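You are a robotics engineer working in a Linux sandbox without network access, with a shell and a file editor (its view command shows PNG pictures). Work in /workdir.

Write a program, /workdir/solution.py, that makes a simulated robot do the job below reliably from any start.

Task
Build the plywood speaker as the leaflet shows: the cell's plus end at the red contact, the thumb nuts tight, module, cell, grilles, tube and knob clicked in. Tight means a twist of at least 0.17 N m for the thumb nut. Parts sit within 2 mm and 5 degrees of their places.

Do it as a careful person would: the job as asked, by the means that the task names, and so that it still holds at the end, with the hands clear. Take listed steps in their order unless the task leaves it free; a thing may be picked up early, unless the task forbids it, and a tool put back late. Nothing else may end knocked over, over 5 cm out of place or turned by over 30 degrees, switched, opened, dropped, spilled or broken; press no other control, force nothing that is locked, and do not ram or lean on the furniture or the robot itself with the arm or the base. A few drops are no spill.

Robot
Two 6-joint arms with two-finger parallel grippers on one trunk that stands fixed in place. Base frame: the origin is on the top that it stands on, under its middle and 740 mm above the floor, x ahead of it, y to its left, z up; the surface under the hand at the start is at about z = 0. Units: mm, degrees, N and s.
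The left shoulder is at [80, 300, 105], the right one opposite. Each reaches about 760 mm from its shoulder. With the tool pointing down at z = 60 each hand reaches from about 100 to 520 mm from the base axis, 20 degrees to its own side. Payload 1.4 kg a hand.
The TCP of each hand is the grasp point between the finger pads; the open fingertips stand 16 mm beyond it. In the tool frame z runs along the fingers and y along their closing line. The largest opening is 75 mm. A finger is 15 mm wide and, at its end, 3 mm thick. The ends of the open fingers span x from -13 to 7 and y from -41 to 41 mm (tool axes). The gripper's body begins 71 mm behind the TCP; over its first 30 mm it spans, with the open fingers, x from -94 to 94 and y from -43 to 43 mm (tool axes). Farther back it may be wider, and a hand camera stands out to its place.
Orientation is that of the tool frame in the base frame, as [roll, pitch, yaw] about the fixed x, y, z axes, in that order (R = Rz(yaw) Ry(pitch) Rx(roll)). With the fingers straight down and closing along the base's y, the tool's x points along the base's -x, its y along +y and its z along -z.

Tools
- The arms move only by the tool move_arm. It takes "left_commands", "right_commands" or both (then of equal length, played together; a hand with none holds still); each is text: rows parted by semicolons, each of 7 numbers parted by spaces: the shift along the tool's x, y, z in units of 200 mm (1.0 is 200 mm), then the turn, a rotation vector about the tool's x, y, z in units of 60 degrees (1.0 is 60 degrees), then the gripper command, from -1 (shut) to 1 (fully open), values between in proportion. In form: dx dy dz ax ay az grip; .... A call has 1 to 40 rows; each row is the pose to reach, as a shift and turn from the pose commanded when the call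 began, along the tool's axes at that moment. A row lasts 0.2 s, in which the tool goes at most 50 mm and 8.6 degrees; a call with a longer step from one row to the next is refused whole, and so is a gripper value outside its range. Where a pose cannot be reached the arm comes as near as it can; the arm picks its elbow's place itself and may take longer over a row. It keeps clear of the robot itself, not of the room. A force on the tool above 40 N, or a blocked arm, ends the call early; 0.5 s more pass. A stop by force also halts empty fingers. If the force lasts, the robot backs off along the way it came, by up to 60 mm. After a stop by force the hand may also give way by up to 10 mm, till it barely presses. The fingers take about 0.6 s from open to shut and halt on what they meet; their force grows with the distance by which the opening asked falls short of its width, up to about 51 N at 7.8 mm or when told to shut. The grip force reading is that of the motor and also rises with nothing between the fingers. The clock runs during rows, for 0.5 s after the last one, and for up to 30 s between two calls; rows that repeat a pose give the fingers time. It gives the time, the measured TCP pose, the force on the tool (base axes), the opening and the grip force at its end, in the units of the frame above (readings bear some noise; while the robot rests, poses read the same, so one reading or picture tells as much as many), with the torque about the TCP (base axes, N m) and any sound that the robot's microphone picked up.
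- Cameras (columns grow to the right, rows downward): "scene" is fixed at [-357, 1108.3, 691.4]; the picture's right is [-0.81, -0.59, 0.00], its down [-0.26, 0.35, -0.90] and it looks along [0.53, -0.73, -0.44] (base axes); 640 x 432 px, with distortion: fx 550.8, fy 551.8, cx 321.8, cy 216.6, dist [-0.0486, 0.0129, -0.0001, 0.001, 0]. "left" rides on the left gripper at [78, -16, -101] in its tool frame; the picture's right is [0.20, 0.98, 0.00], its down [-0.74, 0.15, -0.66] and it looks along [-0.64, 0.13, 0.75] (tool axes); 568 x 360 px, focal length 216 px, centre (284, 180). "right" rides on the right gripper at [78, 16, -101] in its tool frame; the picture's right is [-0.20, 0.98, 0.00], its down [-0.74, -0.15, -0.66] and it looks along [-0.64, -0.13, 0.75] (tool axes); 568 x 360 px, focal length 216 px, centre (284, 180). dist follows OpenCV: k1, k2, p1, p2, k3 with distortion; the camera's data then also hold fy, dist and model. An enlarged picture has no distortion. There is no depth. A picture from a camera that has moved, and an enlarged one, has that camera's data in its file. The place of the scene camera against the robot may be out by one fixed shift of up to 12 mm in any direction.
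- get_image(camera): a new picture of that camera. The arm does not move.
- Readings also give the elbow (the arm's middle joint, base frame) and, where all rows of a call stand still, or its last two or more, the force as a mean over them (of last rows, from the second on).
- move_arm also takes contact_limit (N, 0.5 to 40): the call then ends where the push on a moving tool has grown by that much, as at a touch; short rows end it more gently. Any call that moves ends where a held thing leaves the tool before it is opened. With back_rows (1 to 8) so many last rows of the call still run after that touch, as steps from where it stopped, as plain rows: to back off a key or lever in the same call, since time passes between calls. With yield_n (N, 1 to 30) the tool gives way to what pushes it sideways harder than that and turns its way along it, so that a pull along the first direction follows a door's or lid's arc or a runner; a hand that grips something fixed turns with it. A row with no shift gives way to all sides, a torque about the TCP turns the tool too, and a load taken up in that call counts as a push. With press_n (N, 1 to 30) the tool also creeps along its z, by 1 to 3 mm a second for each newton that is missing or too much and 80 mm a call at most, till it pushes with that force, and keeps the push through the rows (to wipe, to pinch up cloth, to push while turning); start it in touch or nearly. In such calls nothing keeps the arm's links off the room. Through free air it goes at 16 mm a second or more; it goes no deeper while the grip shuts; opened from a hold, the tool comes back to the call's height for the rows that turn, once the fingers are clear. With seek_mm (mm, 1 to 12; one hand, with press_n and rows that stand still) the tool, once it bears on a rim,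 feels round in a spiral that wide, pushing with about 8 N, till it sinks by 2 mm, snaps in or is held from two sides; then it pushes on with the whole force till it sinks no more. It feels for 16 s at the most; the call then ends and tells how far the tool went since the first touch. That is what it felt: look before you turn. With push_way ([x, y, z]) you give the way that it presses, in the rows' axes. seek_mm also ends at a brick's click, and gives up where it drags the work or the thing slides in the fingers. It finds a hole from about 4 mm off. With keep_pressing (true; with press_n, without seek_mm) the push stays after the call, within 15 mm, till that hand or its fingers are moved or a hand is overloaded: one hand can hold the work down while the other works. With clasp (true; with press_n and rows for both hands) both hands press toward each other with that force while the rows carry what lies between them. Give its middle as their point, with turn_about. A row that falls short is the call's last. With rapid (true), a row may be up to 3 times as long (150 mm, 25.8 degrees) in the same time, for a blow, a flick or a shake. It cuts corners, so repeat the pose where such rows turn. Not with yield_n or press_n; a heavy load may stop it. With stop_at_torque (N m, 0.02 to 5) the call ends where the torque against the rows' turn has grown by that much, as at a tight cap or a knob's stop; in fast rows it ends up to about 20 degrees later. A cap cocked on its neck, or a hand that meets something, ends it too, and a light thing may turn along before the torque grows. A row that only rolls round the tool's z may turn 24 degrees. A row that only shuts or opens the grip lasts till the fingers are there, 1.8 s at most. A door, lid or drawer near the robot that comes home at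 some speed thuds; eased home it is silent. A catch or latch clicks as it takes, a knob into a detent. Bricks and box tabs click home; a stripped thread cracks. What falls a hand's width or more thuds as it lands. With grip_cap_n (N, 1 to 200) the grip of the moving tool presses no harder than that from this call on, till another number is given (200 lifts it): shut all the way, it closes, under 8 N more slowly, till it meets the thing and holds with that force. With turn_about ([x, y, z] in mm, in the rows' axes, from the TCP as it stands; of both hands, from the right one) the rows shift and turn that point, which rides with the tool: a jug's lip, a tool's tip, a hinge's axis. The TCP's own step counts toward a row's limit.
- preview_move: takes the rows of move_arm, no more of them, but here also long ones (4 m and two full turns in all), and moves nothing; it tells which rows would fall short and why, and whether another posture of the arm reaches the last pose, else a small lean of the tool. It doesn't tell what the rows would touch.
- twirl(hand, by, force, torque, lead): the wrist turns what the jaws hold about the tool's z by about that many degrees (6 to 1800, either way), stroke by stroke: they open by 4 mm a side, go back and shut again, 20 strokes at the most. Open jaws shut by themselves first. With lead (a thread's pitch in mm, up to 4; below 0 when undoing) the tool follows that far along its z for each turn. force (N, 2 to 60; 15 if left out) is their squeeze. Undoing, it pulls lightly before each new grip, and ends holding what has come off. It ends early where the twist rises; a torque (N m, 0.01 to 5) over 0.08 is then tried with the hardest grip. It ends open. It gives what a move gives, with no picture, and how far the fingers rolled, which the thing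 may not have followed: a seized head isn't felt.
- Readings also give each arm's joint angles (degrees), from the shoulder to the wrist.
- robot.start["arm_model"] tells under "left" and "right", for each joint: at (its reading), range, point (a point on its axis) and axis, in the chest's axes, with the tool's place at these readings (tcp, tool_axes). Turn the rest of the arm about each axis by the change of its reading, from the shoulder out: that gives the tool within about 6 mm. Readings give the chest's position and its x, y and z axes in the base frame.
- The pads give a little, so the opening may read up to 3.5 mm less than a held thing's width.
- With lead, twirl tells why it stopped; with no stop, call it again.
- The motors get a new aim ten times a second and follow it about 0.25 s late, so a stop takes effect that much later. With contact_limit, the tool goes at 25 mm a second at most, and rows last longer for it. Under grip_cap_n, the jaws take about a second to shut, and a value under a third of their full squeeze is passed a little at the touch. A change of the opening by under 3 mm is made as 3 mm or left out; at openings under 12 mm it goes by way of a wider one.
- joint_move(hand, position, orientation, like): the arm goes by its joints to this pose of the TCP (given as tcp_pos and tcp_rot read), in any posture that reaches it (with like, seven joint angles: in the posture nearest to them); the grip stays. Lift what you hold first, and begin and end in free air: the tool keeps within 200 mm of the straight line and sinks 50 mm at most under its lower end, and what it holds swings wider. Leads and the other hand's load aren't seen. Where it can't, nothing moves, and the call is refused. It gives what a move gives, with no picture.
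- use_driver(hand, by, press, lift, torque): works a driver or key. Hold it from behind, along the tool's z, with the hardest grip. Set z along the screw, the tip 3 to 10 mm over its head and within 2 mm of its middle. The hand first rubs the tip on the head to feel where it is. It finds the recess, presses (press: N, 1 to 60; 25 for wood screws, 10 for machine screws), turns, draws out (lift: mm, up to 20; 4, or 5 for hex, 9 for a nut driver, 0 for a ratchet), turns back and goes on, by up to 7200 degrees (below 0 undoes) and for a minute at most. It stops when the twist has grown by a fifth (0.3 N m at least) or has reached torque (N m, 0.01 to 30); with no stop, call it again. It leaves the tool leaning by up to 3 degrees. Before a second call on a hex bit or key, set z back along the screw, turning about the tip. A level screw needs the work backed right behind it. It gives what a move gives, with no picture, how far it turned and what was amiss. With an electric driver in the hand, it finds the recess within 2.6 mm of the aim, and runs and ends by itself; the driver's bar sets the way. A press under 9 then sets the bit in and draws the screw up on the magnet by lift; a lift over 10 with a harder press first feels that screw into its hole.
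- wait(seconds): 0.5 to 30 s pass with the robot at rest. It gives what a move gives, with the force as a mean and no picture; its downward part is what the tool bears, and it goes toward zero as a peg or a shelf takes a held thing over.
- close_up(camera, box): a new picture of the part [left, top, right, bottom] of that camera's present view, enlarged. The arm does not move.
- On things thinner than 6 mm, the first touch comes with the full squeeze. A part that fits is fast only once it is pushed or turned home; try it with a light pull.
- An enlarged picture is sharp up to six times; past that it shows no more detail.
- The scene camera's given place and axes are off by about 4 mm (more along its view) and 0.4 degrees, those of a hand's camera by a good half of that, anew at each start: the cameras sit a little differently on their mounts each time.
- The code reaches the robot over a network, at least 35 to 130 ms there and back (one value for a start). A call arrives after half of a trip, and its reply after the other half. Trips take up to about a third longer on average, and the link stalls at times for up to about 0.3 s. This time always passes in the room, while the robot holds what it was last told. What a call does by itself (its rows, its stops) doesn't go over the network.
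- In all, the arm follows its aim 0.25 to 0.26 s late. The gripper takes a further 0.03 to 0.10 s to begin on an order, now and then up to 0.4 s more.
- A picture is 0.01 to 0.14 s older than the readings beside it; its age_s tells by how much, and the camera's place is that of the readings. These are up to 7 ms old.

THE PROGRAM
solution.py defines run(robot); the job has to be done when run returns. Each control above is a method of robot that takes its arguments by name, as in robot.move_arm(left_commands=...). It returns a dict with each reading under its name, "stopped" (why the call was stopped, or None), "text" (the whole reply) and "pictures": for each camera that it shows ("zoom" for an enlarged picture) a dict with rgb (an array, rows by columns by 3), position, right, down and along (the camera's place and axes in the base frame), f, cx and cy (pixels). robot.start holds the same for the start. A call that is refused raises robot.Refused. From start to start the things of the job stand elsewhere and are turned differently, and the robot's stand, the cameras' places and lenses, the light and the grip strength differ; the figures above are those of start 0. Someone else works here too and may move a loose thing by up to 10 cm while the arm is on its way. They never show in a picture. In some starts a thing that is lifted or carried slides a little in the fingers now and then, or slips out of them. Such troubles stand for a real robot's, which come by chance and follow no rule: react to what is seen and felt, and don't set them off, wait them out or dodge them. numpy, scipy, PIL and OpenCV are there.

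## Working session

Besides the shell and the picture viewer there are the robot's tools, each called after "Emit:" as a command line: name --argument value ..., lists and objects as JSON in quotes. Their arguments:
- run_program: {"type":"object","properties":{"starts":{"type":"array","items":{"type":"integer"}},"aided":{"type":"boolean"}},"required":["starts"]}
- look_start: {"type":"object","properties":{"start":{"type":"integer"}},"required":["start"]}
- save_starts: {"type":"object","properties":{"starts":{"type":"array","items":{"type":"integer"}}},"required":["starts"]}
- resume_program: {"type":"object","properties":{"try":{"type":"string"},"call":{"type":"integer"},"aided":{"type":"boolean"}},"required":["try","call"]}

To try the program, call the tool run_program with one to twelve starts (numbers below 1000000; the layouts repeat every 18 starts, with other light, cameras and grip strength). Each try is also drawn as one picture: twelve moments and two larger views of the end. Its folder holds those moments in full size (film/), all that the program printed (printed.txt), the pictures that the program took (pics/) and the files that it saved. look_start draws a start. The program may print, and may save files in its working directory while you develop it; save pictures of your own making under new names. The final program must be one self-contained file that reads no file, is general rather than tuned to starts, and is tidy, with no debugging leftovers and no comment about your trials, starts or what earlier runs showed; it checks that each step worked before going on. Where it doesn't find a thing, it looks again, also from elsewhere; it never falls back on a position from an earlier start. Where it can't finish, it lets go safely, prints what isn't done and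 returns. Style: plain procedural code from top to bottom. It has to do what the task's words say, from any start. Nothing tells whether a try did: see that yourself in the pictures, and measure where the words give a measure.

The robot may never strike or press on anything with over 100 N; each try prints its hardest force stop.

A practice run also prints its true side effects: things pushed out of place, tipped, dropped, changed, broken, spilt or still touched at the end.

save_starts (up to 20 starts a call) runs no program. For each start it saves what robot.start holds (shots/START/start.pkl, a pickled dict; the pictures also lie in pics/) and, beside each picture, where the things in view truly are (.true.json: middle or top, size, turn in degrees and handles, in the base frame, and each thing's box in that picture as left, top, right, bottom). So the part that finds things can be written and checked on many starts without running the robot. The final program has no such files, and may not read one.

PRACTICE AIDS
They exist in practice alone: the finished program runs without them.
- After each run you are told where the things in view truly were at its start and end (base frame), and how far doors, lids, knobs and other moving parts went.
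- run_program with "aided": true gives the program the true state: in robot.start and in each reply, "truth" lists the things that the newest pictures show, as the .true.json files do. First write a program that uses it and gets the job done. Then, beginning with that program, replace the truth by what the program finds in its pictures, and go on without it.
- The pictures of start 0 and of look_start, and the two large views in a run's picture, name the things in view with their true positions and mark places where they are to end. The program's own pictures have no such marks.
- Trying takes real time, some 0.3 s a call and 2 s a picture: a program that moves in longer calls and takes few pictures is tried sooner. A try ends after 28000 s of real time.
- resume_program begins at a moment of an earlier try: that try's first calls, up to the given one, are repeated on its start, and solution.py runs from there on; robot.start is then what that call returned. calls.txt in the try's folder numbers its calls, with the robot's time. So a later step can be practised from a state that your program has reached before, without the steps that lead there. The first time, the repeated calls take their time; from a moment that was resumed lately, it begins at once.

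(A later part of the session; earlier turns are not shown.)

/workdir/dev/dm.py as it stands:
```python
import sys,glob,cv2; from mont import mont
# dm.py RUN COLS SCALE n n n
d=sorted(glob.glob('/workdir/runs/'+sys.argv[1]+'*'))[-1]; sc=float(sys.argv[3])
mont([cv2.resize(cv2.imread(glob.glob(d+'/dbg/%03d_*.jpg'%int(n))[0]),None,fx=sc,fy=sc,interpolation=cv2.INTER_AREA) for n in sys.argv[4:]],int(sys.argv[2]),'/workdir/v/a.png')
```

Emit:
run_program --starts '[189,190]' --aided true

```text
start 189: the program ran to its end; ended at 424 s after 247 calls; force stops 0; side effects: none; picture: runs/056_start189/film.png
truly, at the start (base frame, mm): speaker cabinet middle [260.0, 73.0, 49.0], turned -90.0 degrees; speaker front panel middle [410.0, 73.0, 24.0], turned -90.0 degrees; partition middle [340.0, 273.0, 34.0], turned -90.0 degrees; loudspeaker driver middle [448.0, 273.0, 28.0], turned -90.0 degrees; partition middle [340.0, 333.0, 34.0], turned -90.0 degrees; loudspeaker driver middle [465.0, 430.0, 28.0], turned 70.0 degrees; amplifier module middle [230.0, 278.0, 39.0], turned -90.0 degrees; rechargeable cell middle [243.0, 372.0, 21.0], turned -121.0 degrees; thumb nut middle [221.0, -91.0, 19.0], turned 65.0 degrees; thumb nut middle [286.0, -88.0, 19.0], turned -74.0 degrees; thumb nut middle [237.0, -247.0, 19.0], turned -29.0 degrees; thumb nut middle [305.0, -199.0, 19.0], turned -173.0 degrees; grille middle [440.0, -132.0, 16.0], turned -90.0 degrees; grille middle [486.0, -254.0, 16.0], turned -31.0 degrees; bass tube middle [375.0, -178.0, 26.0], turned -64.0 degrees; round knob middle [378.0, -236.0, 19.0], turned 70.0 degrees
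truly, at the end (base frame, mm): speaker cabinet middle [257.0, 93.0, 49.0], turned -92.0 degrees; speaker front panel middle [425.0, 76.0, 24.0], turned -93.0 degrees; partition middle [363.0, 278.0, 34.0], turned -92.0 degrees; loudspeaker driver middle [471.0, 274.0, 28.0], turned -91.0 degrees; partition middle [365.0, 338.0, 34.0], turned -92.0 degrees; loudspeaker driver middle [495.0, 430.0, 28.0], turned 68.0 degrees; amplifier module middle [233.0, 94.0, 69.0], turned -92.0 degrees; rechargeable cell middle [279.0, 92.0, 37.0], turned -92.0 degrees; thumb nut middle [228.0, -79.0, 20.0], turned 67.0 degrees; thumb nut middle [302.0, -76.0, 20.0], turned -71.0 degrees; thumb nut middle [234.0, -236.0, 20.0], turned -38.0 degrees; thumb nut middle [310.0, -191.0, 19.0], turned -175.0 degrees; grille middle [447.0, -130.0, 16.0], turned -92.0 degrees; grille middle [488.0, -252.0, 16.0], turned -33.0 degrees; bass tube middle [360.0, -172.0, 24.0], turned -83.0 degrees; round knob middle [382.0, -232.0, 19.0], turned 67.0 degrees

start 190: the program ran to its end; ended at 265 s after 180 calls; force stops 0; side effects: none; picture: runs/056_start190/film.png
truly, at the start (base frame, mm): speaker cabinet middle [233.0, 53.0, 49.0], turned -86.0 degrees; speaker front panel middle [360.0, 23.0, 24.0], turned -90.0 degrees; loudspeaker driver middle [398.0, 223.0, 28.0], turned -90.0 degrees; partition middle [290.0, 283.0, 34.0], turned -90.0 degrees; loudspeaker driver middle [301.0, 342.0, 28.0], turned 108.0 degrees; rechargeable cell middle [140.0, 335.0, 20.0], turned 66.0 degrees; thumb nut middle [205.0, -138.0, 19.0], turned 166.0 degrees; thumb nut middle [230.0, -177.0, 19.0], turned -90.0 degrees; thumb nut middle [166.0, -282.0, 19.0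], turned -139.0 degrees; thumb nut middle [255.0, -271.0, 19.0], turned -21.0 degrees; grille middle [418.0, -180.0, 16.0], turned -145.0 degrees; grille middle [431.0, -305.0, 16.0], turned -140.0 degrees; bass tube middle [300.0, -182.0, 26.0], turned -90.0 degrees; round knob middle [300.0, -252.0, 19.0], turned -90.0 degrees; folded grey t-shirt middle [314.0, -541.0, 29.0], turned -89.0 degrees; folded grey t-shirt middle [331.0, -536.0, 9.0], turned -91.0 degrees
truly, at the end (base frame, mm): speaker cabinet middle [188.0, 32.0, 49.0], turned -90.0 degrees; speaker front panel middle [360.0, 23.0, 24.0], turned -90.0 degrees; partition middle [290.0, 223.0, 34.0], turned -90.0 degrees; partition middle [290.0, 283.0, 34.0], turned -90.0 degrees; loudspeaker driver middle [301.0, 342.0, 28.0], turned 109.0 degrees; amplifier module middle [180.0, 228.0, 39.0], turned -90.0 degrees; rechargeable cell middle [210.0, 32.0, 36.0], turned -90.0 degrees; thumb nut middle [205.0, -138.0, 19.0], turned 166.0 degrees; thumb nut middle [230.0, -177.0, 19.0], turned -90.0 degrees; thumb nut middle [166.0, -282.0, 19.0], turned -139.0 degrees; thumb nut middle [255.0, -271.0, 19.0], turned -21.0 degrees; grille middle [418.0, -180.0, 16.0], turned -144.0 degrees; grille middle [431.0, -305.0, 16.0], turned -140.0 degrees; bass tube middle [300.0, -182.0, 26.0], turned -90.0 degrees; round knob middle [300.0, -252.0, 19.0], turned -90.0 degrees; teal t-shirt middle [244.0, 537.0, 36.0], its own corners (two of the hem, then the upper outer ends) [[189.0, 492.0, 1.0], [226.0, 608.0, 1.0], [167.0, 537.0, 4.0], [268.0, 457.0, 1.0]], the middle of its top edge [203.0, 457.0, 22.0], 14% lying open
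```

```bash
cd /workdir && cp dev/solution_055.py solution.py && cmp solution.py runs/055_start189/solution.py && echo restored; cut -c1-170 runs/056_start189/log.txt | head -150
```

```text
restored
[54] board (343.4 71.7 11.0) yaw 0.6 tilt 0.0 merit 0.0
[54] panel (413.4 72.5 26.3) yaw -89.4 tilt 0.1 merit 0.0
[54] cabinet (263.0 70.8 71.2) yaw -89.4 tilt 0.3 merit 0.0
[54] partition (339.9 331.0 56.7) yaw 90.1 tilt 0.0 merit 1.7
[54] nut (291.6 -89.7 26.0) yaw 0.0 tilt 0.0 merit 1.3
[54] nut (311.4 -201.0 26.0) yaw 0.0 tilt 0.0 merit 1.1
[54] cell (241.0 366.2 21.0) yaw 149.5 tilt 90.0 merit 1.0
[54] tube (381.5 -179.0 41.0) yaw 0.0 tilt 0.0 merit 1.0
[54] module (230.5 275.4 21.0) yaw -89.3 tilt 0.0 merit 1.0
[54] partition (340.0 271.5 56.7) yaw 90.9 tilt 0.0 merit 0.9
[54] nut (226.1 -93.4 26.0) yaw 0.0 tilt 0.0 merit 0.6
[54] nut (243.8 -249.3 26.0) yaw 0.0 tilt 0.0 merit 0.6
[54] grille (445.5 -132.3 21.0) yaw -0.0 tilt 0.0 merit 0.9
[54] knob (383.9 -236.8 27.5) yaw -0.0 tilt 0.0 merit 0.8
[54] grille (493.0 -253.7 21.0) yaw -0.0 tilt 0.0 merit 0.7
[54] driver (464.3 430.6 45.0) yaw 0.0 tilt 0.0 merit 0.4
[54] SAVED survey call 54 t 46.7
[55]  travel right (398.9 -156.5 140.1) q (21 19 79 71 87 1) miss (-0.1 0.2 -0.3 0.4 -0.1 0.1)
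[56]  fit#1 panel z1.0 e0.78 c1.00 n359 s1.4 d (-1.0 0.3 0.8) (0.2 -0.2 0.1)
[56]  fit#2 board z1.0 e0.71 c1.00 n191 s0.7 d (-0.2 -0.3 -0.2) (-0.1 -0.1 0.1)
[60]  travel right (438.6 -165.3 124.6) q (18 13 94 47 86 -2) miss (0.1 0.6 -0.3 0.3 0.1 -0.1)
[61]  fit#3 panel z1.0 e0.90 c1.00 n212 s2.0 d (-1.1 1.0 -1.2) (0.4 0.3 0.3)
[61]  fit#4 board z1.0 e0.66 c1.00 n124 s1.2 d (0.3 0.1 0.0) (-0.2 0.3 0.1)
[65]  travel right (334.4 -165.2 139.1) q (24 5 96 68 82 -15) miss (0.1 0.0 0.1 -0.1 0.2 0.1)
[66]  fit#5 cabinet z1.0 e0.86 c0.92 n475 s1.0 d (0.9 -0.2 -0.3) (0.1 0.1 -0.1)
[66]  fit#6 panel z1.0 e0.73 c0.99 n266 s1.8 d (0.2 0.3 -0.5) (-0.0 -0.3 -0.4)
[66]  fit#7 board z1.0 e0.71 c0.95 n201 s2.1 d (0.2 -0.5 1.3) (0.2 0.4 0.1)
[70]  travel right (239.6 -370.3 160.8) q (-20 -6 102 87 87 -9) miss (0.0 -0.1 -0.1 0.2 0.1 0.1)
[71]  travel left (380.8 -22.8 126.3) q (46 22 80 48 92 5) miss (0.1 -0.1 0.2 0.2 0.2 0.1)
[72]  fit#8 panel z1.0 e0.97 c1.00 n252 s1.2 d (-0.4 1.6 -0.0) (0.2 0.0 0.2)
[72]  fit#9 board z1.0 e0.70 c0.80 n168 s1.9 d (-0.4 -1.2 -0.5) (-0.0 -0.1 0.3)
[76]  travel left (239.8 369.7 160.0) q (-19 -7 103 84 90 -10) miss (-0.2 -0.2 0.1 0.0 -0.2 -0.2)
[77]  travel right (404.4 -245.7 139.1) q (7 15 84 72 78 -31) miss (-0.1 0.1 0.0 -0.0 -0.0 -0.0)
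[78]  fit#10 cabinet z1.0 e0.91 c1.00 n106 s1.2 d (-1.0 0.0 -0.2) (0.1 0.3 0.2)
[78]  fit#11 panel z1.0 e0.79 c0.99 n443 s2.5 d (0.4 1.9 -1.3) (0.1 -0.0 0.0)
[78]  fit#12 board z1.0 e0.64 c0.91 n302 s2.1 d (-0.8 -0.2 1.3) (0.1 0.4 0.0)
[82]  travel right (432.4 -127.3 127.1) q (26 16 89 52 99 23) miss (-0.1 0.1 -0.2 0.3 -0.0 -0.0)
[83]  fit#13 panel z1.0 e0.87 c1.00 n96 s1.2 d (-0.4 0.3 1.4) (0.2 -0.0 -0.1)
[83]  fit#14 board z1.0 e0.69 c1.00 n110 s0.7 d (0.3 0.2 -0.4) (-0.2 0.0 0.0)
[87]  travel right (316.1 -138.3 139.5) q (30 4 97 68 89 10) miss (0.0 0.0 0.0 -0.0 0.1 0.1)
[88]  fit#15 cabinet z1.0 e0.74 c0.97 n235 s0.9 d (-0.1 0.5 -0.1) (0.2 0.1 -0.0)
[88]  fit#16 panel z1.0 e0.73 c1.00 n362 s0.7 d (-0.1 0.2 -0.5) (0.0 -0.1 -0.0)
[88]  fit#17 board z1.0 e0.61 c0.88 n288 s1.6 d (0.1 -0.4 1.0) (0.2 0.1 0.0)
[92]  fit#18 cabinet z1.0 e0.73 c0.97 n234 s0.9 d (0.2 0.4 -0.5) (0.1 0.1 -0.0)
[92]  fit#19 panel z1.0 e0.73 c0.99 n364 s1.0 d (-0.0 0.2 -0.7) (-0.1 -0.1 -0.0)
[92]  fit#20 board z1.0 e0.63 c0.86 n294 s1.1 d (0.2 -0.3 0.5) (0.1 0.2 0.0)
[93]  fit#21 driver z3.6 e0.39 c0.69 n72 s0.9 d (0.2 -1.4 0.1) (-0.0 -0.3 -0.0)
[93]  best_rest tilt 176 -> 1
[93]  fit#22 driver z3.6 e0.61 c0.97 n144 s0.3 d (-0.1 -0.1 0.1) (-0.0 0.0 -0.0)
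[93]  fit#23 driver z3.6 e0.61 c0.97 n144 s1.6 d (0.6 1.2 0.2) (-0.7 0.3 0.0)
[94]  fit#24 cabinet z1.0 e0.73 c0.97 n234 s0.9 d (0.2 0.4 -0.4) (0.0 0.0 -0.0)
[94]  fit#25 panel z1.0 e0.73 c1.00 n362 s1.0 d (0.0 0.3 -0.6) (-0.0 -0.1 0.0)
[94]  fit#26 board z1.0 e0.63 c0.87 n297 s1.1 d (0.2 -0.2 0.5) (0.1 0.2 0.0)
[95]  fit#27 driver z3.6 e0.35 c0.81 n64 s1.6 d (-0.3 -0.5 -2.1) (-1.2 -2.1 2.8)
[95]  best_rest tilt 67 -> 69
[95]  fit#28 driver z3.6 e0.32 c0.20 n58 s2.1 d (3.6 -2.1 0.0) (0.6 -1.6 -1.4)
[95]  fit#29 driver z3.6 e0.31 c0.16 n64 s1.7 d (-0.2 3.2 0.3) (-0.4 -0.3 -1.3)
[95] FOUND driver (448.7 273.0 45.2) tilt 1 merit 0.59
[95] PLAN cabinet (262 71 71) left cost 0.6 lean 0 stop None t=160
[96] travel right (240.0 -369.4 160.7) q (-20 -6 102 87 87 -9) miss (0.1 -0.1 -0.1 0.0 0.0 0.0)
[97] travel left (212.9 70.8 117.8) q (60 8 97 75 89 -29) miss (-0.1 0.1 0.0 -0.1 -0.2 0.1)
[98] fit#30 cabinet z1.0 e0.90 c0.97 n405 s1.3 d (0.1 -0.8 0.8) (-0.2 -0.2 -0.1)
[98] fit#31 panel z1.0 e0.95 c1.00 n390 s1.2 d (-0.3 -0.6 0.6) (-0.1 -0.2 -0.1)
[98] fit#32 board z1.0 e0.76 c0.87 n95 s0.6 d (0.1 -0.0 0.2) (-0.1 0.1 -0.1)
[99] settle True tol 1.5 (-0.3 -0.3 -1.1) (0.2 0.2 0.3)
[100] fit#33 cabinet z1.0 e0.91 c0.98 n355 s0.8 d (0.2 -0.3 0.3) (-0.3 -0.0 0.0)
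[100] fit#34 panel z1.0 e0.94 c1.00 n178 s0.8 d (0.2 -0.4 0.3) (-0.0 -0.0 -0.1)
[100] fit#35 board z1.0 e0.93 c1.00 n68 s4.9 d (0.0 -0.0 -2.3) (0.1 1.2 -0.1)
[101] settle True tol 0.8 (-0.4 -0.2 1.0) (-0.3 -0.0 0.3)
[102] open_to 0 gap 5.8 force 54
[104]  fit#36 cabinet z1.2 e0.91 c0.99 n262 s0.6 d (-0.2 -0.1 0.1) (-0.3 0.1 -0.1)
[104] held (0.1 48.8 2.9) z (-0.001 0.001 -1.000) gap 5.8
[105] travel left (191.7 79.9 86.0) q (63 6 107 68 89 -27) miss (0.0 0.9 0.4 -0.4 -0.5 0.2)
[106] fit#37 panel z1.0 e0.95 c0.99 n218 s1.0 d (-0.1 -0.2 0.9) (0.1 -0.2 -0.1)
[106] fit#38 board z1.0 e0.89 c1.00 n56 s3.3 d (-0.5 -0.0 -1.6) (0.1 0.8 -0.1)
[107]  fit#39 cabinet z1.2 e0.91 c0.99 n261 s0.5 d (-0.1 0.0 0.1) (-0.3 0.1 -0.1)
[107] held (0.1 48.9 2.9) z (-0.001 0.001 -1.000) gap 5.8
[110] settle True tol 2.0 (-0.8 -0.7 -0.0) (-0.1 0.3 -0.1)
[111] dip 5 (192.9 79.0 73.9) (-3.6 3.1 2.9)
[113] open_to 25 gap 24.8 force 0
[115] fit#40 cabinet z1.0 e0.91 c0.97 n413 s0.7 d (-1.2 0.1 -0.1) (-0.3 -0.9 0.0)
[115] fit#41 panel z1.0 e0.95 c1.00 n379 s0.7 d (-0.6 -0.1 0.2) (0.0 -0.0 0.0)
[115] fit#42 board z1.0 e0.68 c0.63 n81 s2.7 d (0.5 -0.0 0.2) (0.4 0.2 0.7)
[115] SAVED 13 call 115 t 217.9
[115] ===== cell t=218 wall 481
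[115] PLAN cell (240 366 21) left cost 17.1 lean 1 stop (309 386 21) t=218
[116] travel left (239.9 366.5 63.7) q (-11 -7 126 63 91 -42) miss (0.0 0.3 -0.1 -0.1 0.5 -0.1)
[117] fit#43 cabinet z1.0 e0.91 c1.00 n142 s2.0 d (3.6 0.4 0.1) (-0.1 -0.4 0.4)
[117] fit#44 board z1.0 e0.89 c0.92 n183 s2.8 d (0.4 1.0 -1.9) (0.6 -0.3 0.1)
[118] fit#45 cell z3.6 e0.75 c1.00 n173 s1.1 d (1.5 3.8 0.2) (-2.5 1.4 -0.0)
[118] fit#46 cell z3.6 e0.73 c1.00 n156 s1.5 d (0.2 0.2 0.0) (-0.6 0.4 1.0)
[118] fit#47 cell z3.6 e0.75 c0.38 n156 s1.1 d (-0.5 -0.8 0.1) (-0.2 0.1 -0.0)
[119] settle True tol 1.5 (0.2 -0.0 -1.3) (-0.0 0.3 0.1)
[120] fit#48 cabinet z1.0 e0.91 c1.00 n111 s0.4 d (0.2 0.1 0.1) (0.1 0.0 0.1)
[120] fit#49 board z1.0 e0.91 c0.96 n143 s1.1 d (-0.0 0.6 0.2) (0.1 -0.3 0.0)
[121] fit#50 cell z3.6 e0.77 c1.00 n164 s0.4 d (-0.2 -0.1 0.2) (-0.7 0.4 -0.4)
[121] fit#51 cell z3.6 e0.75 c1.00 n159 s0.6 d (0.1 0.0 0.0) (-0.3 0.1 0.5)
[121] fit#52 cell z3.6 e0.72 c0.38 n149 s1.3 d (-0.6 -0.9 0.2) (-0.1 0.1 0.2)
[123] settle True tol 0.8 (-0.6 -0.0 0.1) (-0.2 0.5 0.1)
[124] open_to 0 gap 67.5 force 53
[126]  fit#53 cell z3.6 e0.86 c1.00 n163 s3.1 d (0.2 1.1 0.3) (0.2 -0.1 -1.6)
[126]  fit#54 cell z3.6 e0.86 c1.00 n162 s3.4 d (-0.0 1.1 4.6) (0.1 -0.1 -1.6)
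[126] held (-0.2 1.0 11.8) z (0.028 -1.000 0.003) gap 67.2
[127] travel left (309.9 385.4 51.5) q (-17 10 110 60 90 -15) miss (0.0 -0.1 -0.0 -0.2 -0.1 -0.0)
[128] fit#55 panel z1.0 e0.43 c0.79 n57 s4.3 d (2.0 2.2 -0.6) (-0.2 -1.0 -0.6)
[128] fit#56 board z1.0 e0.65 c0.75 n89 s8.8 d (-0.8 3.7 5.7) (0.2 -0.7 -1.8)
[129]  fit#57 cell z3.6 e0.33 c1.00 n68 s3.6 d (-0.8 -1.0 -0.6) (0.4 0.0 -1.8)
[129]  fit#58 cell z3.6 e0.73 c1.00 n141 s8.3 d (-0.4 -0.5 -0.2) (2.2 0.1 -5.4)
[129]  fit#59 cell z3.6 e0.91 c1.00 n175 s3.4 d (-1.7 -0.7 -2.6) (3.6 0.1 -5.3)
[129] held (1.5 -0.7 14.7) z (0.092 -0.994 0.062) gap 64.5
[130] settle True tol 2.0 (0.6 0.3 -1.1) (0.1 -0.1 -0.2)
[131] dip 5 (310.9 388.1 34.3) (-2.6 -0.8 1.1)
[133] open_to 75 gap 75.0 force 0
[135] fit#60 panel z1.0 e0.51 c0.85 n72 s7.4 d (5.8 4.7 1.0) (-0.0 -1.5 -0.6)
[135] fit#61 board z1.0 e0.63 c0.83 n110 s7.8 d (0.6 3.3 3.5) (0.7 -0.4 -1.8)
[136] fit#62 cell z3.6 e0.88 c1.00 n191 s0.7 d (-0.0 0.2 -1.0) (0.6 0.0 -0.1)
[136] fit#63 cell z3.6 e0.87 c1.00 n189 s1.0 d (-0.4 -0.1 -0.1) (0.2 0.0 -0.2)
[136] fit#64 cell z3.6 e0.78 c0.37 n169 s0.7 d (0.0 0.1 -0.1) (0.0 0.0 -0.0)
[136] PLAN cell (309 387 21) left cost 2.7 lean 1 stop None t=262
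[137] travel left (306.9 388.9 64.2) q (-10 -2 121 62 91 -100) miss (-0.2 -0.3 0.3 -0.2 0.4 -0.1)
[138] fit#65 board z1.0 e0.27 c0.72 n84 s7.4 d (0.3 7.1 -1.3) (0.8 0.3 -0.7)
[139] fit#66 cell z2.8 e0.83 c1.00 n200 s0.5 d (1.4 1.9 0.2) (0.5 0.0 0.2)
[139] fit#67 cell z2.8 e0.81 c1.00 n197 s0.8 d (0.0 -0.0 0.0) (0.4 0.0 -0.1)
[139] fit#68 cell z2.8 e0.75 c0.38 n181 s0.4 d (-0.0 -0.0 0.0) (0.2 0.0 0.0)
[140] settle True tol 1.5 (0.9 0.8 0.1) (0.2 -0.0 0.1)
[141] fit#69 board z1.0 e0.30 c0.71 n83 s7.1 d (1.0 6.7 -1.8) (0.5 -0.7 -0.6)
[142] fit#70 cell z3.0 e0.85 c1.00 n206 s0.2 d (0.1 0.0 0.2) (0.4 0.0 0.0)
[142] fit#71 cell z3.0 e0.85 c1.00 n206 s0.9 d (0.0 -0.1 0.0) (0.4 0.0 -0.0)
[142] fit#72 cell z3.0 e0.77 c0.38 n187 s0.4 d (-0.0 -0.0 0.0) (0.2 0.0 0.0)
[144] settle True tol 0.8 (0.1 0.3 -0.2) (-0.1 0.1 0.4)
[145] open_to 0 gap 16.5 force 54
[147]  fit#73 cell z2.8 e0.86 c0.92 n123 s0.8 d (-0.1 0.5 -0.1) (0.4 0.0 0.0)
[147] held (0.2 -0.1 10.9) z (-1.000 0.000 0.009) gap 16.5
[148] travel left (260.9 80.4 75.3) q (57 7 109 58 98 -34) miss (0.1 -0.1 0.1 -0.1 0.2 0.1)
[149]  fit#74 cabinet z1.0 e0.24 c0.52 n60 s3.6 d (-2.8 -0.7 -1.8) (0.4 -0.0 -0.3)
[149]  fit#75 panel z1.0 e0.49 c0.91 n188 s7.1 d (5.0 -1.2 5.3) (1.0 -1.5 -0.3)
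[149]  fit#76 board z1.0 e0.88 c0.50 n75 s4.2 d (2.2 0.8 2.5) (1.0 -0.8 -0.4)
[150]  fit#77 cabinet z2.3 e0.18 c0.40 n30 s2.2 d (0.2 0.8 -0.6) (0.2 -0.3 0.7)
[150] PRINT trouble: the cabinet is not where it was
[153]  travel left (239.3 369.5 160.1) q (-19 -7 103 84 90 -10) miss (0.1 -0.2 0.2 -0.0 0.1 -0.1)
[154]  travel right (223.8 55.0 140.8) q (62 23 73 72 85 3) miss (0.0 -0.3 0.3 -0.5 -0.9 0.0)
[155]  fit#78 cabinet z1.0 e0.59 c0.83 n363 s4.6 d (17.1 4.6 4.0) (0.1 0.4 -2.1)
[155]  fit#79 panel z1.0 e0.74 c0.99 n318 s14.0 d (13.4 1.6 0.3) (-0.2 0.0 -2.2)
[155]  fit#80 board z1.0 e0.45 c0.46 n132 s7.2 d (4.4 -2.4 3.8) (0.5 -1.2 -1.6)
[159]  fit#81 cabinet z1.0 e0.59 c0.81 n359 s1.6 d (-0.9 0.5 0.3) (-0.1 0.3 -0.1)
[159]  fit#82 panel z1.0 e0.77 c1.00 n333 s14.3 d (13.4 2.1 -0.9) (0.0 0.2 -2.2)
[159]  fit#83 board z1.0 e0.47 c0.49 n140 s7.0 d (2.8 -2.9 4.3) (0.5 -0.8 -1.7)
[159] FOUND cabinet (257.0 84.9 74.2) -91.5
[160] travel right (239.9 -371.2 160.8) q (-20 -5 102 87 87 -10) miss (0.1 -0.0 -0.1 0.1 0.5 0.0)
[161] travel left (277.2 85.6 78.0) q (54 8 107 58 97 -38) miss (0.1 -0.2 0.3 -0.1 0.3 0.1)
```

```bash
cd /workdir && python3 dev/dm.py 056_start189 3 0.8 46 51 53 56 59 62; cat src/s75_handle.py
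```

```text
# ---------------------------------------------------------------- taking things and setting them down

def corners_of(thing, T):
    return apply(T, np.vstack(SHAPES[thing.kind]["corners"]))


def held_thing(w):
    return next((arm.held for arm in w.arms.values() if arm.held), None)


def slipped(arm):
    """Whether the fingers' opening shows that what they held has left them."""
    return abs(arm.gap - arm.held.width) > min(4.5, 0.6 * arm.held.width)


def look(w, hand):
    """Learn from a wide picture where the hand is against the landmarks. Returns those that it confirms."""
    pic = take_picture(w, hand)
    return [name for name in standing_marks(w) if track(w, pic, name)]


def rests_at(w, kind, place):
    """The tilts at which such a thing can rest at this place, each with the height that it has then."""
    rests = [(tilt, height + ground_height(w, place[None, :2], tilt)[0]) for tilt, height in rests_of(kind)]
    return [rest for rest in rests if np.isfinite(rest[1])]


def at_ease(w, thing, T):
    """Pose T with the tilt of the nearest way in which such a thing rests, and its height if it is near that."""
    slope = angle_between(T[:3, 2], [0, 0, 1])
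    tilt, height = min(rests_at(w, thing.kind, T[:3, 3]), key=lambda rest: abs(rest[0] - slope) + 0.3 * abs(T[2, 3] - rest[1]))
    middle = bounds(SHAPES[thing.kind])[0]
    R = turn_onto(T[:3, 2], (rz(heading(T[:3, 2])) @ ry(tilt))[:, 2]) @ T[:3, :3]
    T = pose(R, apply(T, middle) - R @ middle)
    drop = T[2, 3] - height
    return shift(z=-drop) @ T if drop < 4.5 else T


def in_line(w, thing, T):
    """Pose T moved into line with the thing's seat, at the height that it has."""
    seat = w.marks["cabinet"].pose @ thing.seat
    seat = seat @ pose(rz(heading((inv(seat) @ T)[:3, 0]))) if thing.kind in ROUND else seat
    return shift(z=T[2, 3] - seat[2, 3]) @ seat


def wrong_way_up(w, pic, thing, T):
    """Whether a nut's or knob's bore, or in doubt what was known before, speaks against its way up at pose T."""
    if thing.kind not in BORES or abs(T[2, 2]) < 0.95:
        return False
    over, flattest, *rings = BORES[thing.kind]
    if angle_between(pic["camera"][:3, 3] - T[:3, 3], [0, 0, 1]) > flattest:
        return False
    upright, shades = inv(pic["camera"]) @ (T if T[2, 2] > 0 else T @ over), pic["rgb"].mean(2)
    light, bore = (np.median(look_up(pic, shades, apply(upright, [rz(a) @ [radius, 0, z] for a in range(0, 360, 10)])))
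                   for z, radius in rings)
    upturned = 0 <= bore < light * (1.33 if pose_of(w, thing)[2, 2] < -0.9 else 0.75)
    return upturned == (T[2, 2] > 0)


def best_rest(w, pic, thing, T):
    """Of all the ways in which a round thing may rest where it is seen, the one that the picture bears out best."""
    eye, centre, poses = pic["camera"][:3, 3], bounds(SHAPES[thing.kind])[0], [T]
    middle = apply(T, centre)
    for tilt, height in rests_at(w, thing.kind, middle):
        level = height + (ry(tilt) @ centre)[2]
        place = eye + (middle - eye) * (level - eye[2]) / (middle[2] - eye[2])
        poses += [pose(tipped(thing.kind, yaw, tilt), place) @ shift(*-centre) for yaw in range(0, 360 if tilt % 180 else 1, 30)]
    fits = [fit_thing(w, pic, thing, U, spread_for(U, [3, 3, 0.7, 1, 1, 10])) for U in poses]
    best = max(fits, key=lambda found: (support(found) + 2 * found["pose"][2, 2]) * found["colour"])["pose"]
    if wrong_way_up(w, pic, thing, best):
        return min((found["pose"] for found in fits), key=lambda U: U[2, 2] * best[2, 2])
    return best


def sight(w, hand, thing, doubt):
    """Measure a thing that lies within about doubt mm of where it is expected. Returns how sure that is, or 0."""
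    seen = look(w, hand)
    if thing.kind in LANDMARKS:
        return float(thing.kind in seen)
    pic = zoom_on(w, hand, corners_of(thing, pose_of(w, thing)), 6 + 2 * doubt)
    if pic is None:
        return 0.0
    if thing.frame == "cabinet":
        track(w, pic, "cabinet")
    T = pose_of(w, thing)
    free = fit_thing(w, pic, thing, T, spread_for(T, [doubt, doubt, 2, 4, 4, 1.5 * doubt]))
    doubtful = merit_of(free) < (0.5 if thing.home is None else 1) or wrong_way_up(w, pic, thing, free["pose"])
    if thing.kind in SWAY and thing.frame == "board" and doubtful and merit_of(free) > 0.15:
        T = best_rest(w, pic, thing, free["pose"])
        free = fit_thing(w, pic, thing, T, spread_for(T, [2, 2, 2, 4, 4, 4]))
    if thing.seat is None:
        T, sigmas = at_ease(w, thing, free["pose"]), [2.5, 2.5, 0.5 if thing.frame == "board" else 2, 0.5, 0.5, 2]
    else:
        T, sigmas = in_line(w, thing, free["pose"]), [0.4, 0.4, 3, 0.7, 0.7, 0.7]
    level = fit_thing(w, pic, thing, T, spread_for(T, sigmas))
    sunk = thing.seat is None and free["pose"][2, 3] < T[2, 3] - 1.5
    found = level if level["share"] > free["share"] - 0.13 - 0.15 * sunk * (level["share"] > 0.45) and level["strain"] < 4 else free
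    if thing.kind == "cell" and thing.seat is None:
        T = found["pose"] @ pose(rx(180), (0, 0, -1.8))
        found = max(found, fit_thing(w, pic, thing, T, spread_for(T, [2, 2, 0.5, 0.5, 0.5, 1])), key=lambda end: end["colour"])
    despite_glare = {"knob": max(found["colour"], 0.65), "nut": math.sqrt(found["colour"])}
    merit = merit_of(dict(found, strain=free["strain"], colour=despite_glare.get(thing.kind, found["colour"])))
    if merit < 0.33 or found["count"] < 20:
        return 0.0
    set_pose(w, thing, found["pose"], thing.frame)
    return merit


def measure_held(w, hand, pic=None):
    """See how the thing sits in the fingers: as it was taken, slid down, or else shifted and turned in any way."""
    arm, thing = w.arms[hand], w.arms[hand].held
    if slipped(arm):
        raise Trouble(f"the {thing.kind} has slipped from the fingers")
    pic = pic or zoom_on(w, hand, corners_of(thing, pose_of(w, thing)), 10)
    T, fits = true_tool(arm), []
    down = np.r_[-T[2, :3] * [1, 0, 1] @ thing.anchor[:3, :3], 0, 0, 0]
    for slide, sigmas, penalty, enough in ((0, [thing.play, 0.5, 0.5, 0.5, 0.8, 0.8], 0, 0.72),
                                           (4, [thing.play, 0.5, 0.5, 0.5, 2, 0.8], 0.04, 0.7),
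                                           (0, [4, 0.7, 3, 1.5, 7, 3], 0.09, 0.55), (0, [8, 1, 6, 3, 18, 5], 0.16, 0)):
        spread = spread_for(thing.anchor, sigmas) + np.outer(down, down) * 0.4 * slide ** 2
        found = fit_thing(w, pic, thing, T @ thing.anchor @ shift(*down[:3] * slide), spread)
        fits.append((found["share"] - penalty - min(0.008 * found["strain"] ** 2, 0.2), found))
        if found["share"] > enough and found["strain"] < 2.3 + 1.7 * (len(fits) > 1):
            break
    found = max(fits, key=lambda entry: entry[0])[1]
    if found["share"] < 0.4:
        raise Trouble(f"the {thing.kind} is not seen in the fingers")
    thing.pose = inv(T) @ found["pose"]
    if found is not fits[0][1]:
        thing.anchor = thing.pose
    elif thing.play > 0.6:
        thing.anchor = shift(x=thing.pose[0, 3] - thing.anchor[0, 3]) @ thing.anchor
    thing.play = 0.6


def widest_opening(w, thing, T, width):
    """The widest useful opening at which the fingers still stay clear of what stands beside the thing."""
    solids = obstacles(w, [thing])
    gaps = [min(width + more, 75) for more in (18, 13, 9, 6)]
    free = [clearances(solids, T[None], hand_points(gap), 2.5, 0.01)[0] for gap in gaps]
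    return gaps[int(np.argmax(np.array(free) > max(free) - 0.3))]


def share_in_view(w, arm, thing, T):
    """How much of what the camera could show of a thing it would show with the tool at pose T."""
    pic = {"camera": T @ camera_mount(arm), "f": 216, "cx": 284, "cy": 180, "rgb": np.empty((360, 568)),
           "fingers": (fingers_shape(75), inv(camera_mount(arm)), 0.8)}
    shape, seen = SHAPES[thing.kind], inv(pic["camera"]) @ pose_of(w, thing)
    shown = visible_edges(pic, shape, seen, blockers(w, pic, shape, seen, thing)[1:])[0]
    return len(shown) / max(len(visible_edges(dict(pic, f=20), shape, seen)[0]), 1)


def vantage(w, arm, thing, q):
    """Joint angles near q from which the camera sees the thing past what stands beside it."""
    T, solids, choices = true_tool(arm, q), obstacles(w), []
    for x, y, z in ((0, 0, 0), (-25, 0, 10), (-50, 0, 25), (0, 40, 25), (0, -40, 25), (-30, 40, 45), (-30, -40, 45)):
        U = shift(z=z) @ T @ shift(x, y)
        joints = joints_for(arm, U)
        free = min(clearances(solids, U[None], hand_points(75))[0], own_gap(arm.hand, joints, hand_points(75)))
        if not choices or room(joints) > 2 and free > 6:
            choices.append((min(share_in_view(w, arm, thing, U), 0.8) - 0.01 * len(choices), joints))
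    return q if thing.kind in LANDMARKS else max(choices, key=lambda choice: choice[0])[1]


def take(w, thing, plan):
    """Look at the thing from above, grip it as planned and lift it. False: it lies elsewhere than planned.

    A posture in which the fingers fail to get round the thing is shunned from then on."""
    hand, arm = plan.hand, w.arms[plan.hand]
    thing.misses += 1
    if thing.misses > 4 and thing.kind not in LANDMARKS:
        raise Gone(thing)
    shunned, thing.shunned = thing.shunned, thing.shunned + [joints_for(arm, plan.tool)]
    planned = pose_of(w, thing)
    relation = inv(planned) @ plan.tool
    height = corners_of(thing, planned)[:, 2].max() - apply(plan.tool, [0, 0, 16])[2]
    arm.grip = widest_opening(w, thing, plan.tool, 23 if thing.kind == "module" else plan.grip.width) / 37.5 - 1
    above = raised(arm, joints_for(arm, plan.tool), height + 18)
    reach(w, hand, vantage(w, arm, thing, above))
    for lift, doubt, tolerance in ((min(height + 3, 16), 5, 1.5), (0, 1.5, 0.8)):
        in_view = lift or thing.kind in LANDMARKS or share_in_view(w, arm, thing, true_tool(arm)) > 0.6
        if in_view and not sight(w, hand, thing, doubt):
            raise Gone(thing)
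        T = pose_of(w, thing) @ relation
        if norm(to_vector(inv(plan.tool) @ T)) > 18:
            thing.shunned = shunned
            return False
        if lift and norm(true_tool(arm)[:2, 3] - T[:2, 3]) > 20:
            travel(w, hand, raised(arm, joints_for(arm, T), height + 18))
        straight(w, hand, shift(z=lift) @ T)
        arrived = settle(w, hand, shift(z=lift) @ T, tolerance)
    if not arrived and norm(to_vector(inv(T) @ true_tool(arm))[:3] * [0.6, 0.6, 1]) > 2.5:
        raise Trouble(f"the fingers do not get to the {thing.kind}")
    thing.shunned = shunned
    shut_on(w, hand, thing, relation, plan.grip.width)
    if thing.kind in LANDMARKS:
        loosen(w, thing.kind, [3, 3, 1.5, 1, 1, 1.5], forget=True)
    rise(w, hand, 24)
    measure_held(w, hand)
    return True


def shut_on(w, hand, thing, grip, width):
    """Shut the fingers on a thing of this width; grip is the tool's planned pose in the thing's frame."""
    arm = w.arms[hand]
    held = inv(true_tool(arm)) @ pose_of(w, thing)
    open_to(w, hand, 0)
    if abs(arm.gap - width + 1) > min(3.5, 0.5 * width):
        thing.shunned.append(arm.q)
        raise Trouble(f"the fingers missed the {thing.kind}")
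    arm.held, thing.frame, thing.width, thing.play = thing, hand, arm.gap, 1.0
    thing.seat, thing.home, thing.misses = None, None, 0
    thing.pose = thing.anchor = centred(held, inv(grip))


def centred(before, planned):
    """How a thing sits once the pads have shut on it: they leave it only its shift and turn in their plane."""
    move = to_vector(before @ inv(planned) @ shift(z=10))
    return from_vector(move * [1, 0, 1, 0, 1, 0]) @ shift(z=-10) @ planned


def pressing(arm, force):
    """What the joints' aims must lead by for the tool to push straight down with this force."""
    return jacobian(arm.hand, arm.q)[2] * -force / STIFFNESS


def dip(w, hand, distance):
    """Lower the tool a few mm by the shoulder alone, so that the wrist's friction keeps its aim."""
    arm = w.arms[hand]
    step = np.eye(6)[1] * (distance / -jacobian(hand, arm.q)[2, 1] + arm.drag[:, 1].mean())
    return send(w, hand, [at_rest(arm, arm.q) + step * part for part in (0.5, 0.75, 1, 1)])


def relax(w, hand):
    """Take all push off the tool."""
    arm = w.arms[hand]
    send(w, hand, [at_rest(arm, arm.q)] * 2)


def let_go(w, hand, frame):
    """Open the fingers a little and rise off the thing, which now belongs to the given frame."""
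    arm, thing = w.arms[hand], w.arms[hand].held
    relax(w, hand)
    set_pose(w, thing, pose_of(w, thing), frame)
    arm.held = None
    open_to(w, hand, max(widest_opening(w, thing, true_tool(arm), thing.width + 1), 13))
    rise(w, hand, corners_of(thing, pose_of(w, thing))[:, 2].max() - apply(true_tool(arm), [0, 0, 16])[2] + 14)


def set_down(w, thing, stops):
    """Put the held thing on the mat at one of these poses."""
    hand, arm = thing.frame, w.arms[thing.frame]
    _, T = way_to_put(w, thing, stops, 10)
    if T is None:
        raise Trouble(f"the {thing.kind} cannot be set down as it is held")
    on_board = inv(w.marks["board"].pose) @ T
    reach(w, hand, raised(arm, joints_for(arm, T @ inv(thing.pose)), 18))
    look(w, hand)
    measure_held(w, hand)
    goal = shift(z=2) @ w.marks["board"].pose @ on_board @ inv(thing.pose)
    straight(w, hand, goal)
    settle(w, hand, goal, 2.0)
    dip(w, hand, 5)
    let_go(w, hand, "base" if thing.kind in LANDMARKS else "board")
    if thing.kind not in LANDMARKS:
        T = pose_of(w, thing)
        set_pose(w, thing, pose(turn_onto(T[:3, 2], stops[0][:3, 2] * [1, 1, 1]) @ T[:3, :3], [*T[:2, 3], stops[0][2, 3]]), "board")
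    sight(w, hand, thing, 5)


def put_aside(w, thing):
    """Set the held thing down on the nearest free spot: in a way in which it rests, or else as it is held."""
    here, depth = pose_of(w, thing)[:3, 3], carried_points(w.arms[thing.frame])[:, 2].max()
    for as_held, rest in itertools.product((False, True), mat_rests(thing.kind)):
        for stop in itertools.islice(resting_places(w, thing, here, rest), 40):
            spot = np.r_[stop[:2, 3], w.marks["board"].pose[2, 3] + depth + 1]
            stops = [stop] + [tool(spot, yaw) @ thing.pose for yaw in range(0, 360, 45)] if as_held else swayed(thing.kind, stop)
            if way_to_put(w, thing, stops, 10)[0] < 12 + 12 * as_held:
                set_down(w, thing, stops)
                return
    raise Trouble(f"there is no place to set the {thing.kind} down")


def cabinet_place(w, ignored=()):
    """Where both hands can work on the cabinet: along the board's near edge, near the robot's middle."""
    cabinet, board = w.marks["cabinet"], w.marks["board"].pose
    solids = obstacles(w, [cabinet, *ignored])
    places = [board @ pose(rz(-90), (-100, y, 60)) for y in range(-45, 61, 5)]
    return min(places, key=lambda T: abs(T[1, 3] - 10) + 30 * max(12 - free_gap(solids, "cabinet", T), 0))


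def make_room(w):
    """Move the nuts that keep the cabinet so far to one side that its far studs would be hard to reach."""
    nuts = [thing for thing in w.things if thing.kind == "nut"]
    goal = cabinet_place(w, nuts)
    for nut in nuts:
        here = middle_of(w, nut)
        if (np.abs(apply(inv(goal), here)[:2]) < [160, 77]).all() and abs(cabinet_place(w)[1, 3]) > max(95, abs(goal[1, 3]) + 10):
            stop = next(T for T in resting_places(w, nut, here, mat_rests("nut")[0]) if T[0, 3] > goal[0, 3] + 85)
            plan = plan_move(w, nut, [stop], 10)
            if not take(w, nut, plan):
                raise Trouble("the nut lies elsewhere than it seemed")
            set_down(w, nut, plan.stops or swayed("nut", stop))


def place_cabinet(w):
    cabinet = w.marks["cabinet"]
    if held_thing(w):
        put_aside(w, held_thing(w))
    make_room(w)
    for _ in range(4):
        goal = cabinet_place(w)
        off = to_vector(inv(goal) @ cabinet.pose)
        if abs(off[0]) < 20 and -6 < off[1] < 12 and norm(off[3:5]) < 1.5 and abs(off[5]) < 4:
            return
        plan = plan_move(w, cabinet, [goal], 15)
        if take(w, cabinet, plan):
            set_down(w, cabinet, plan.stops or [goal])
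```

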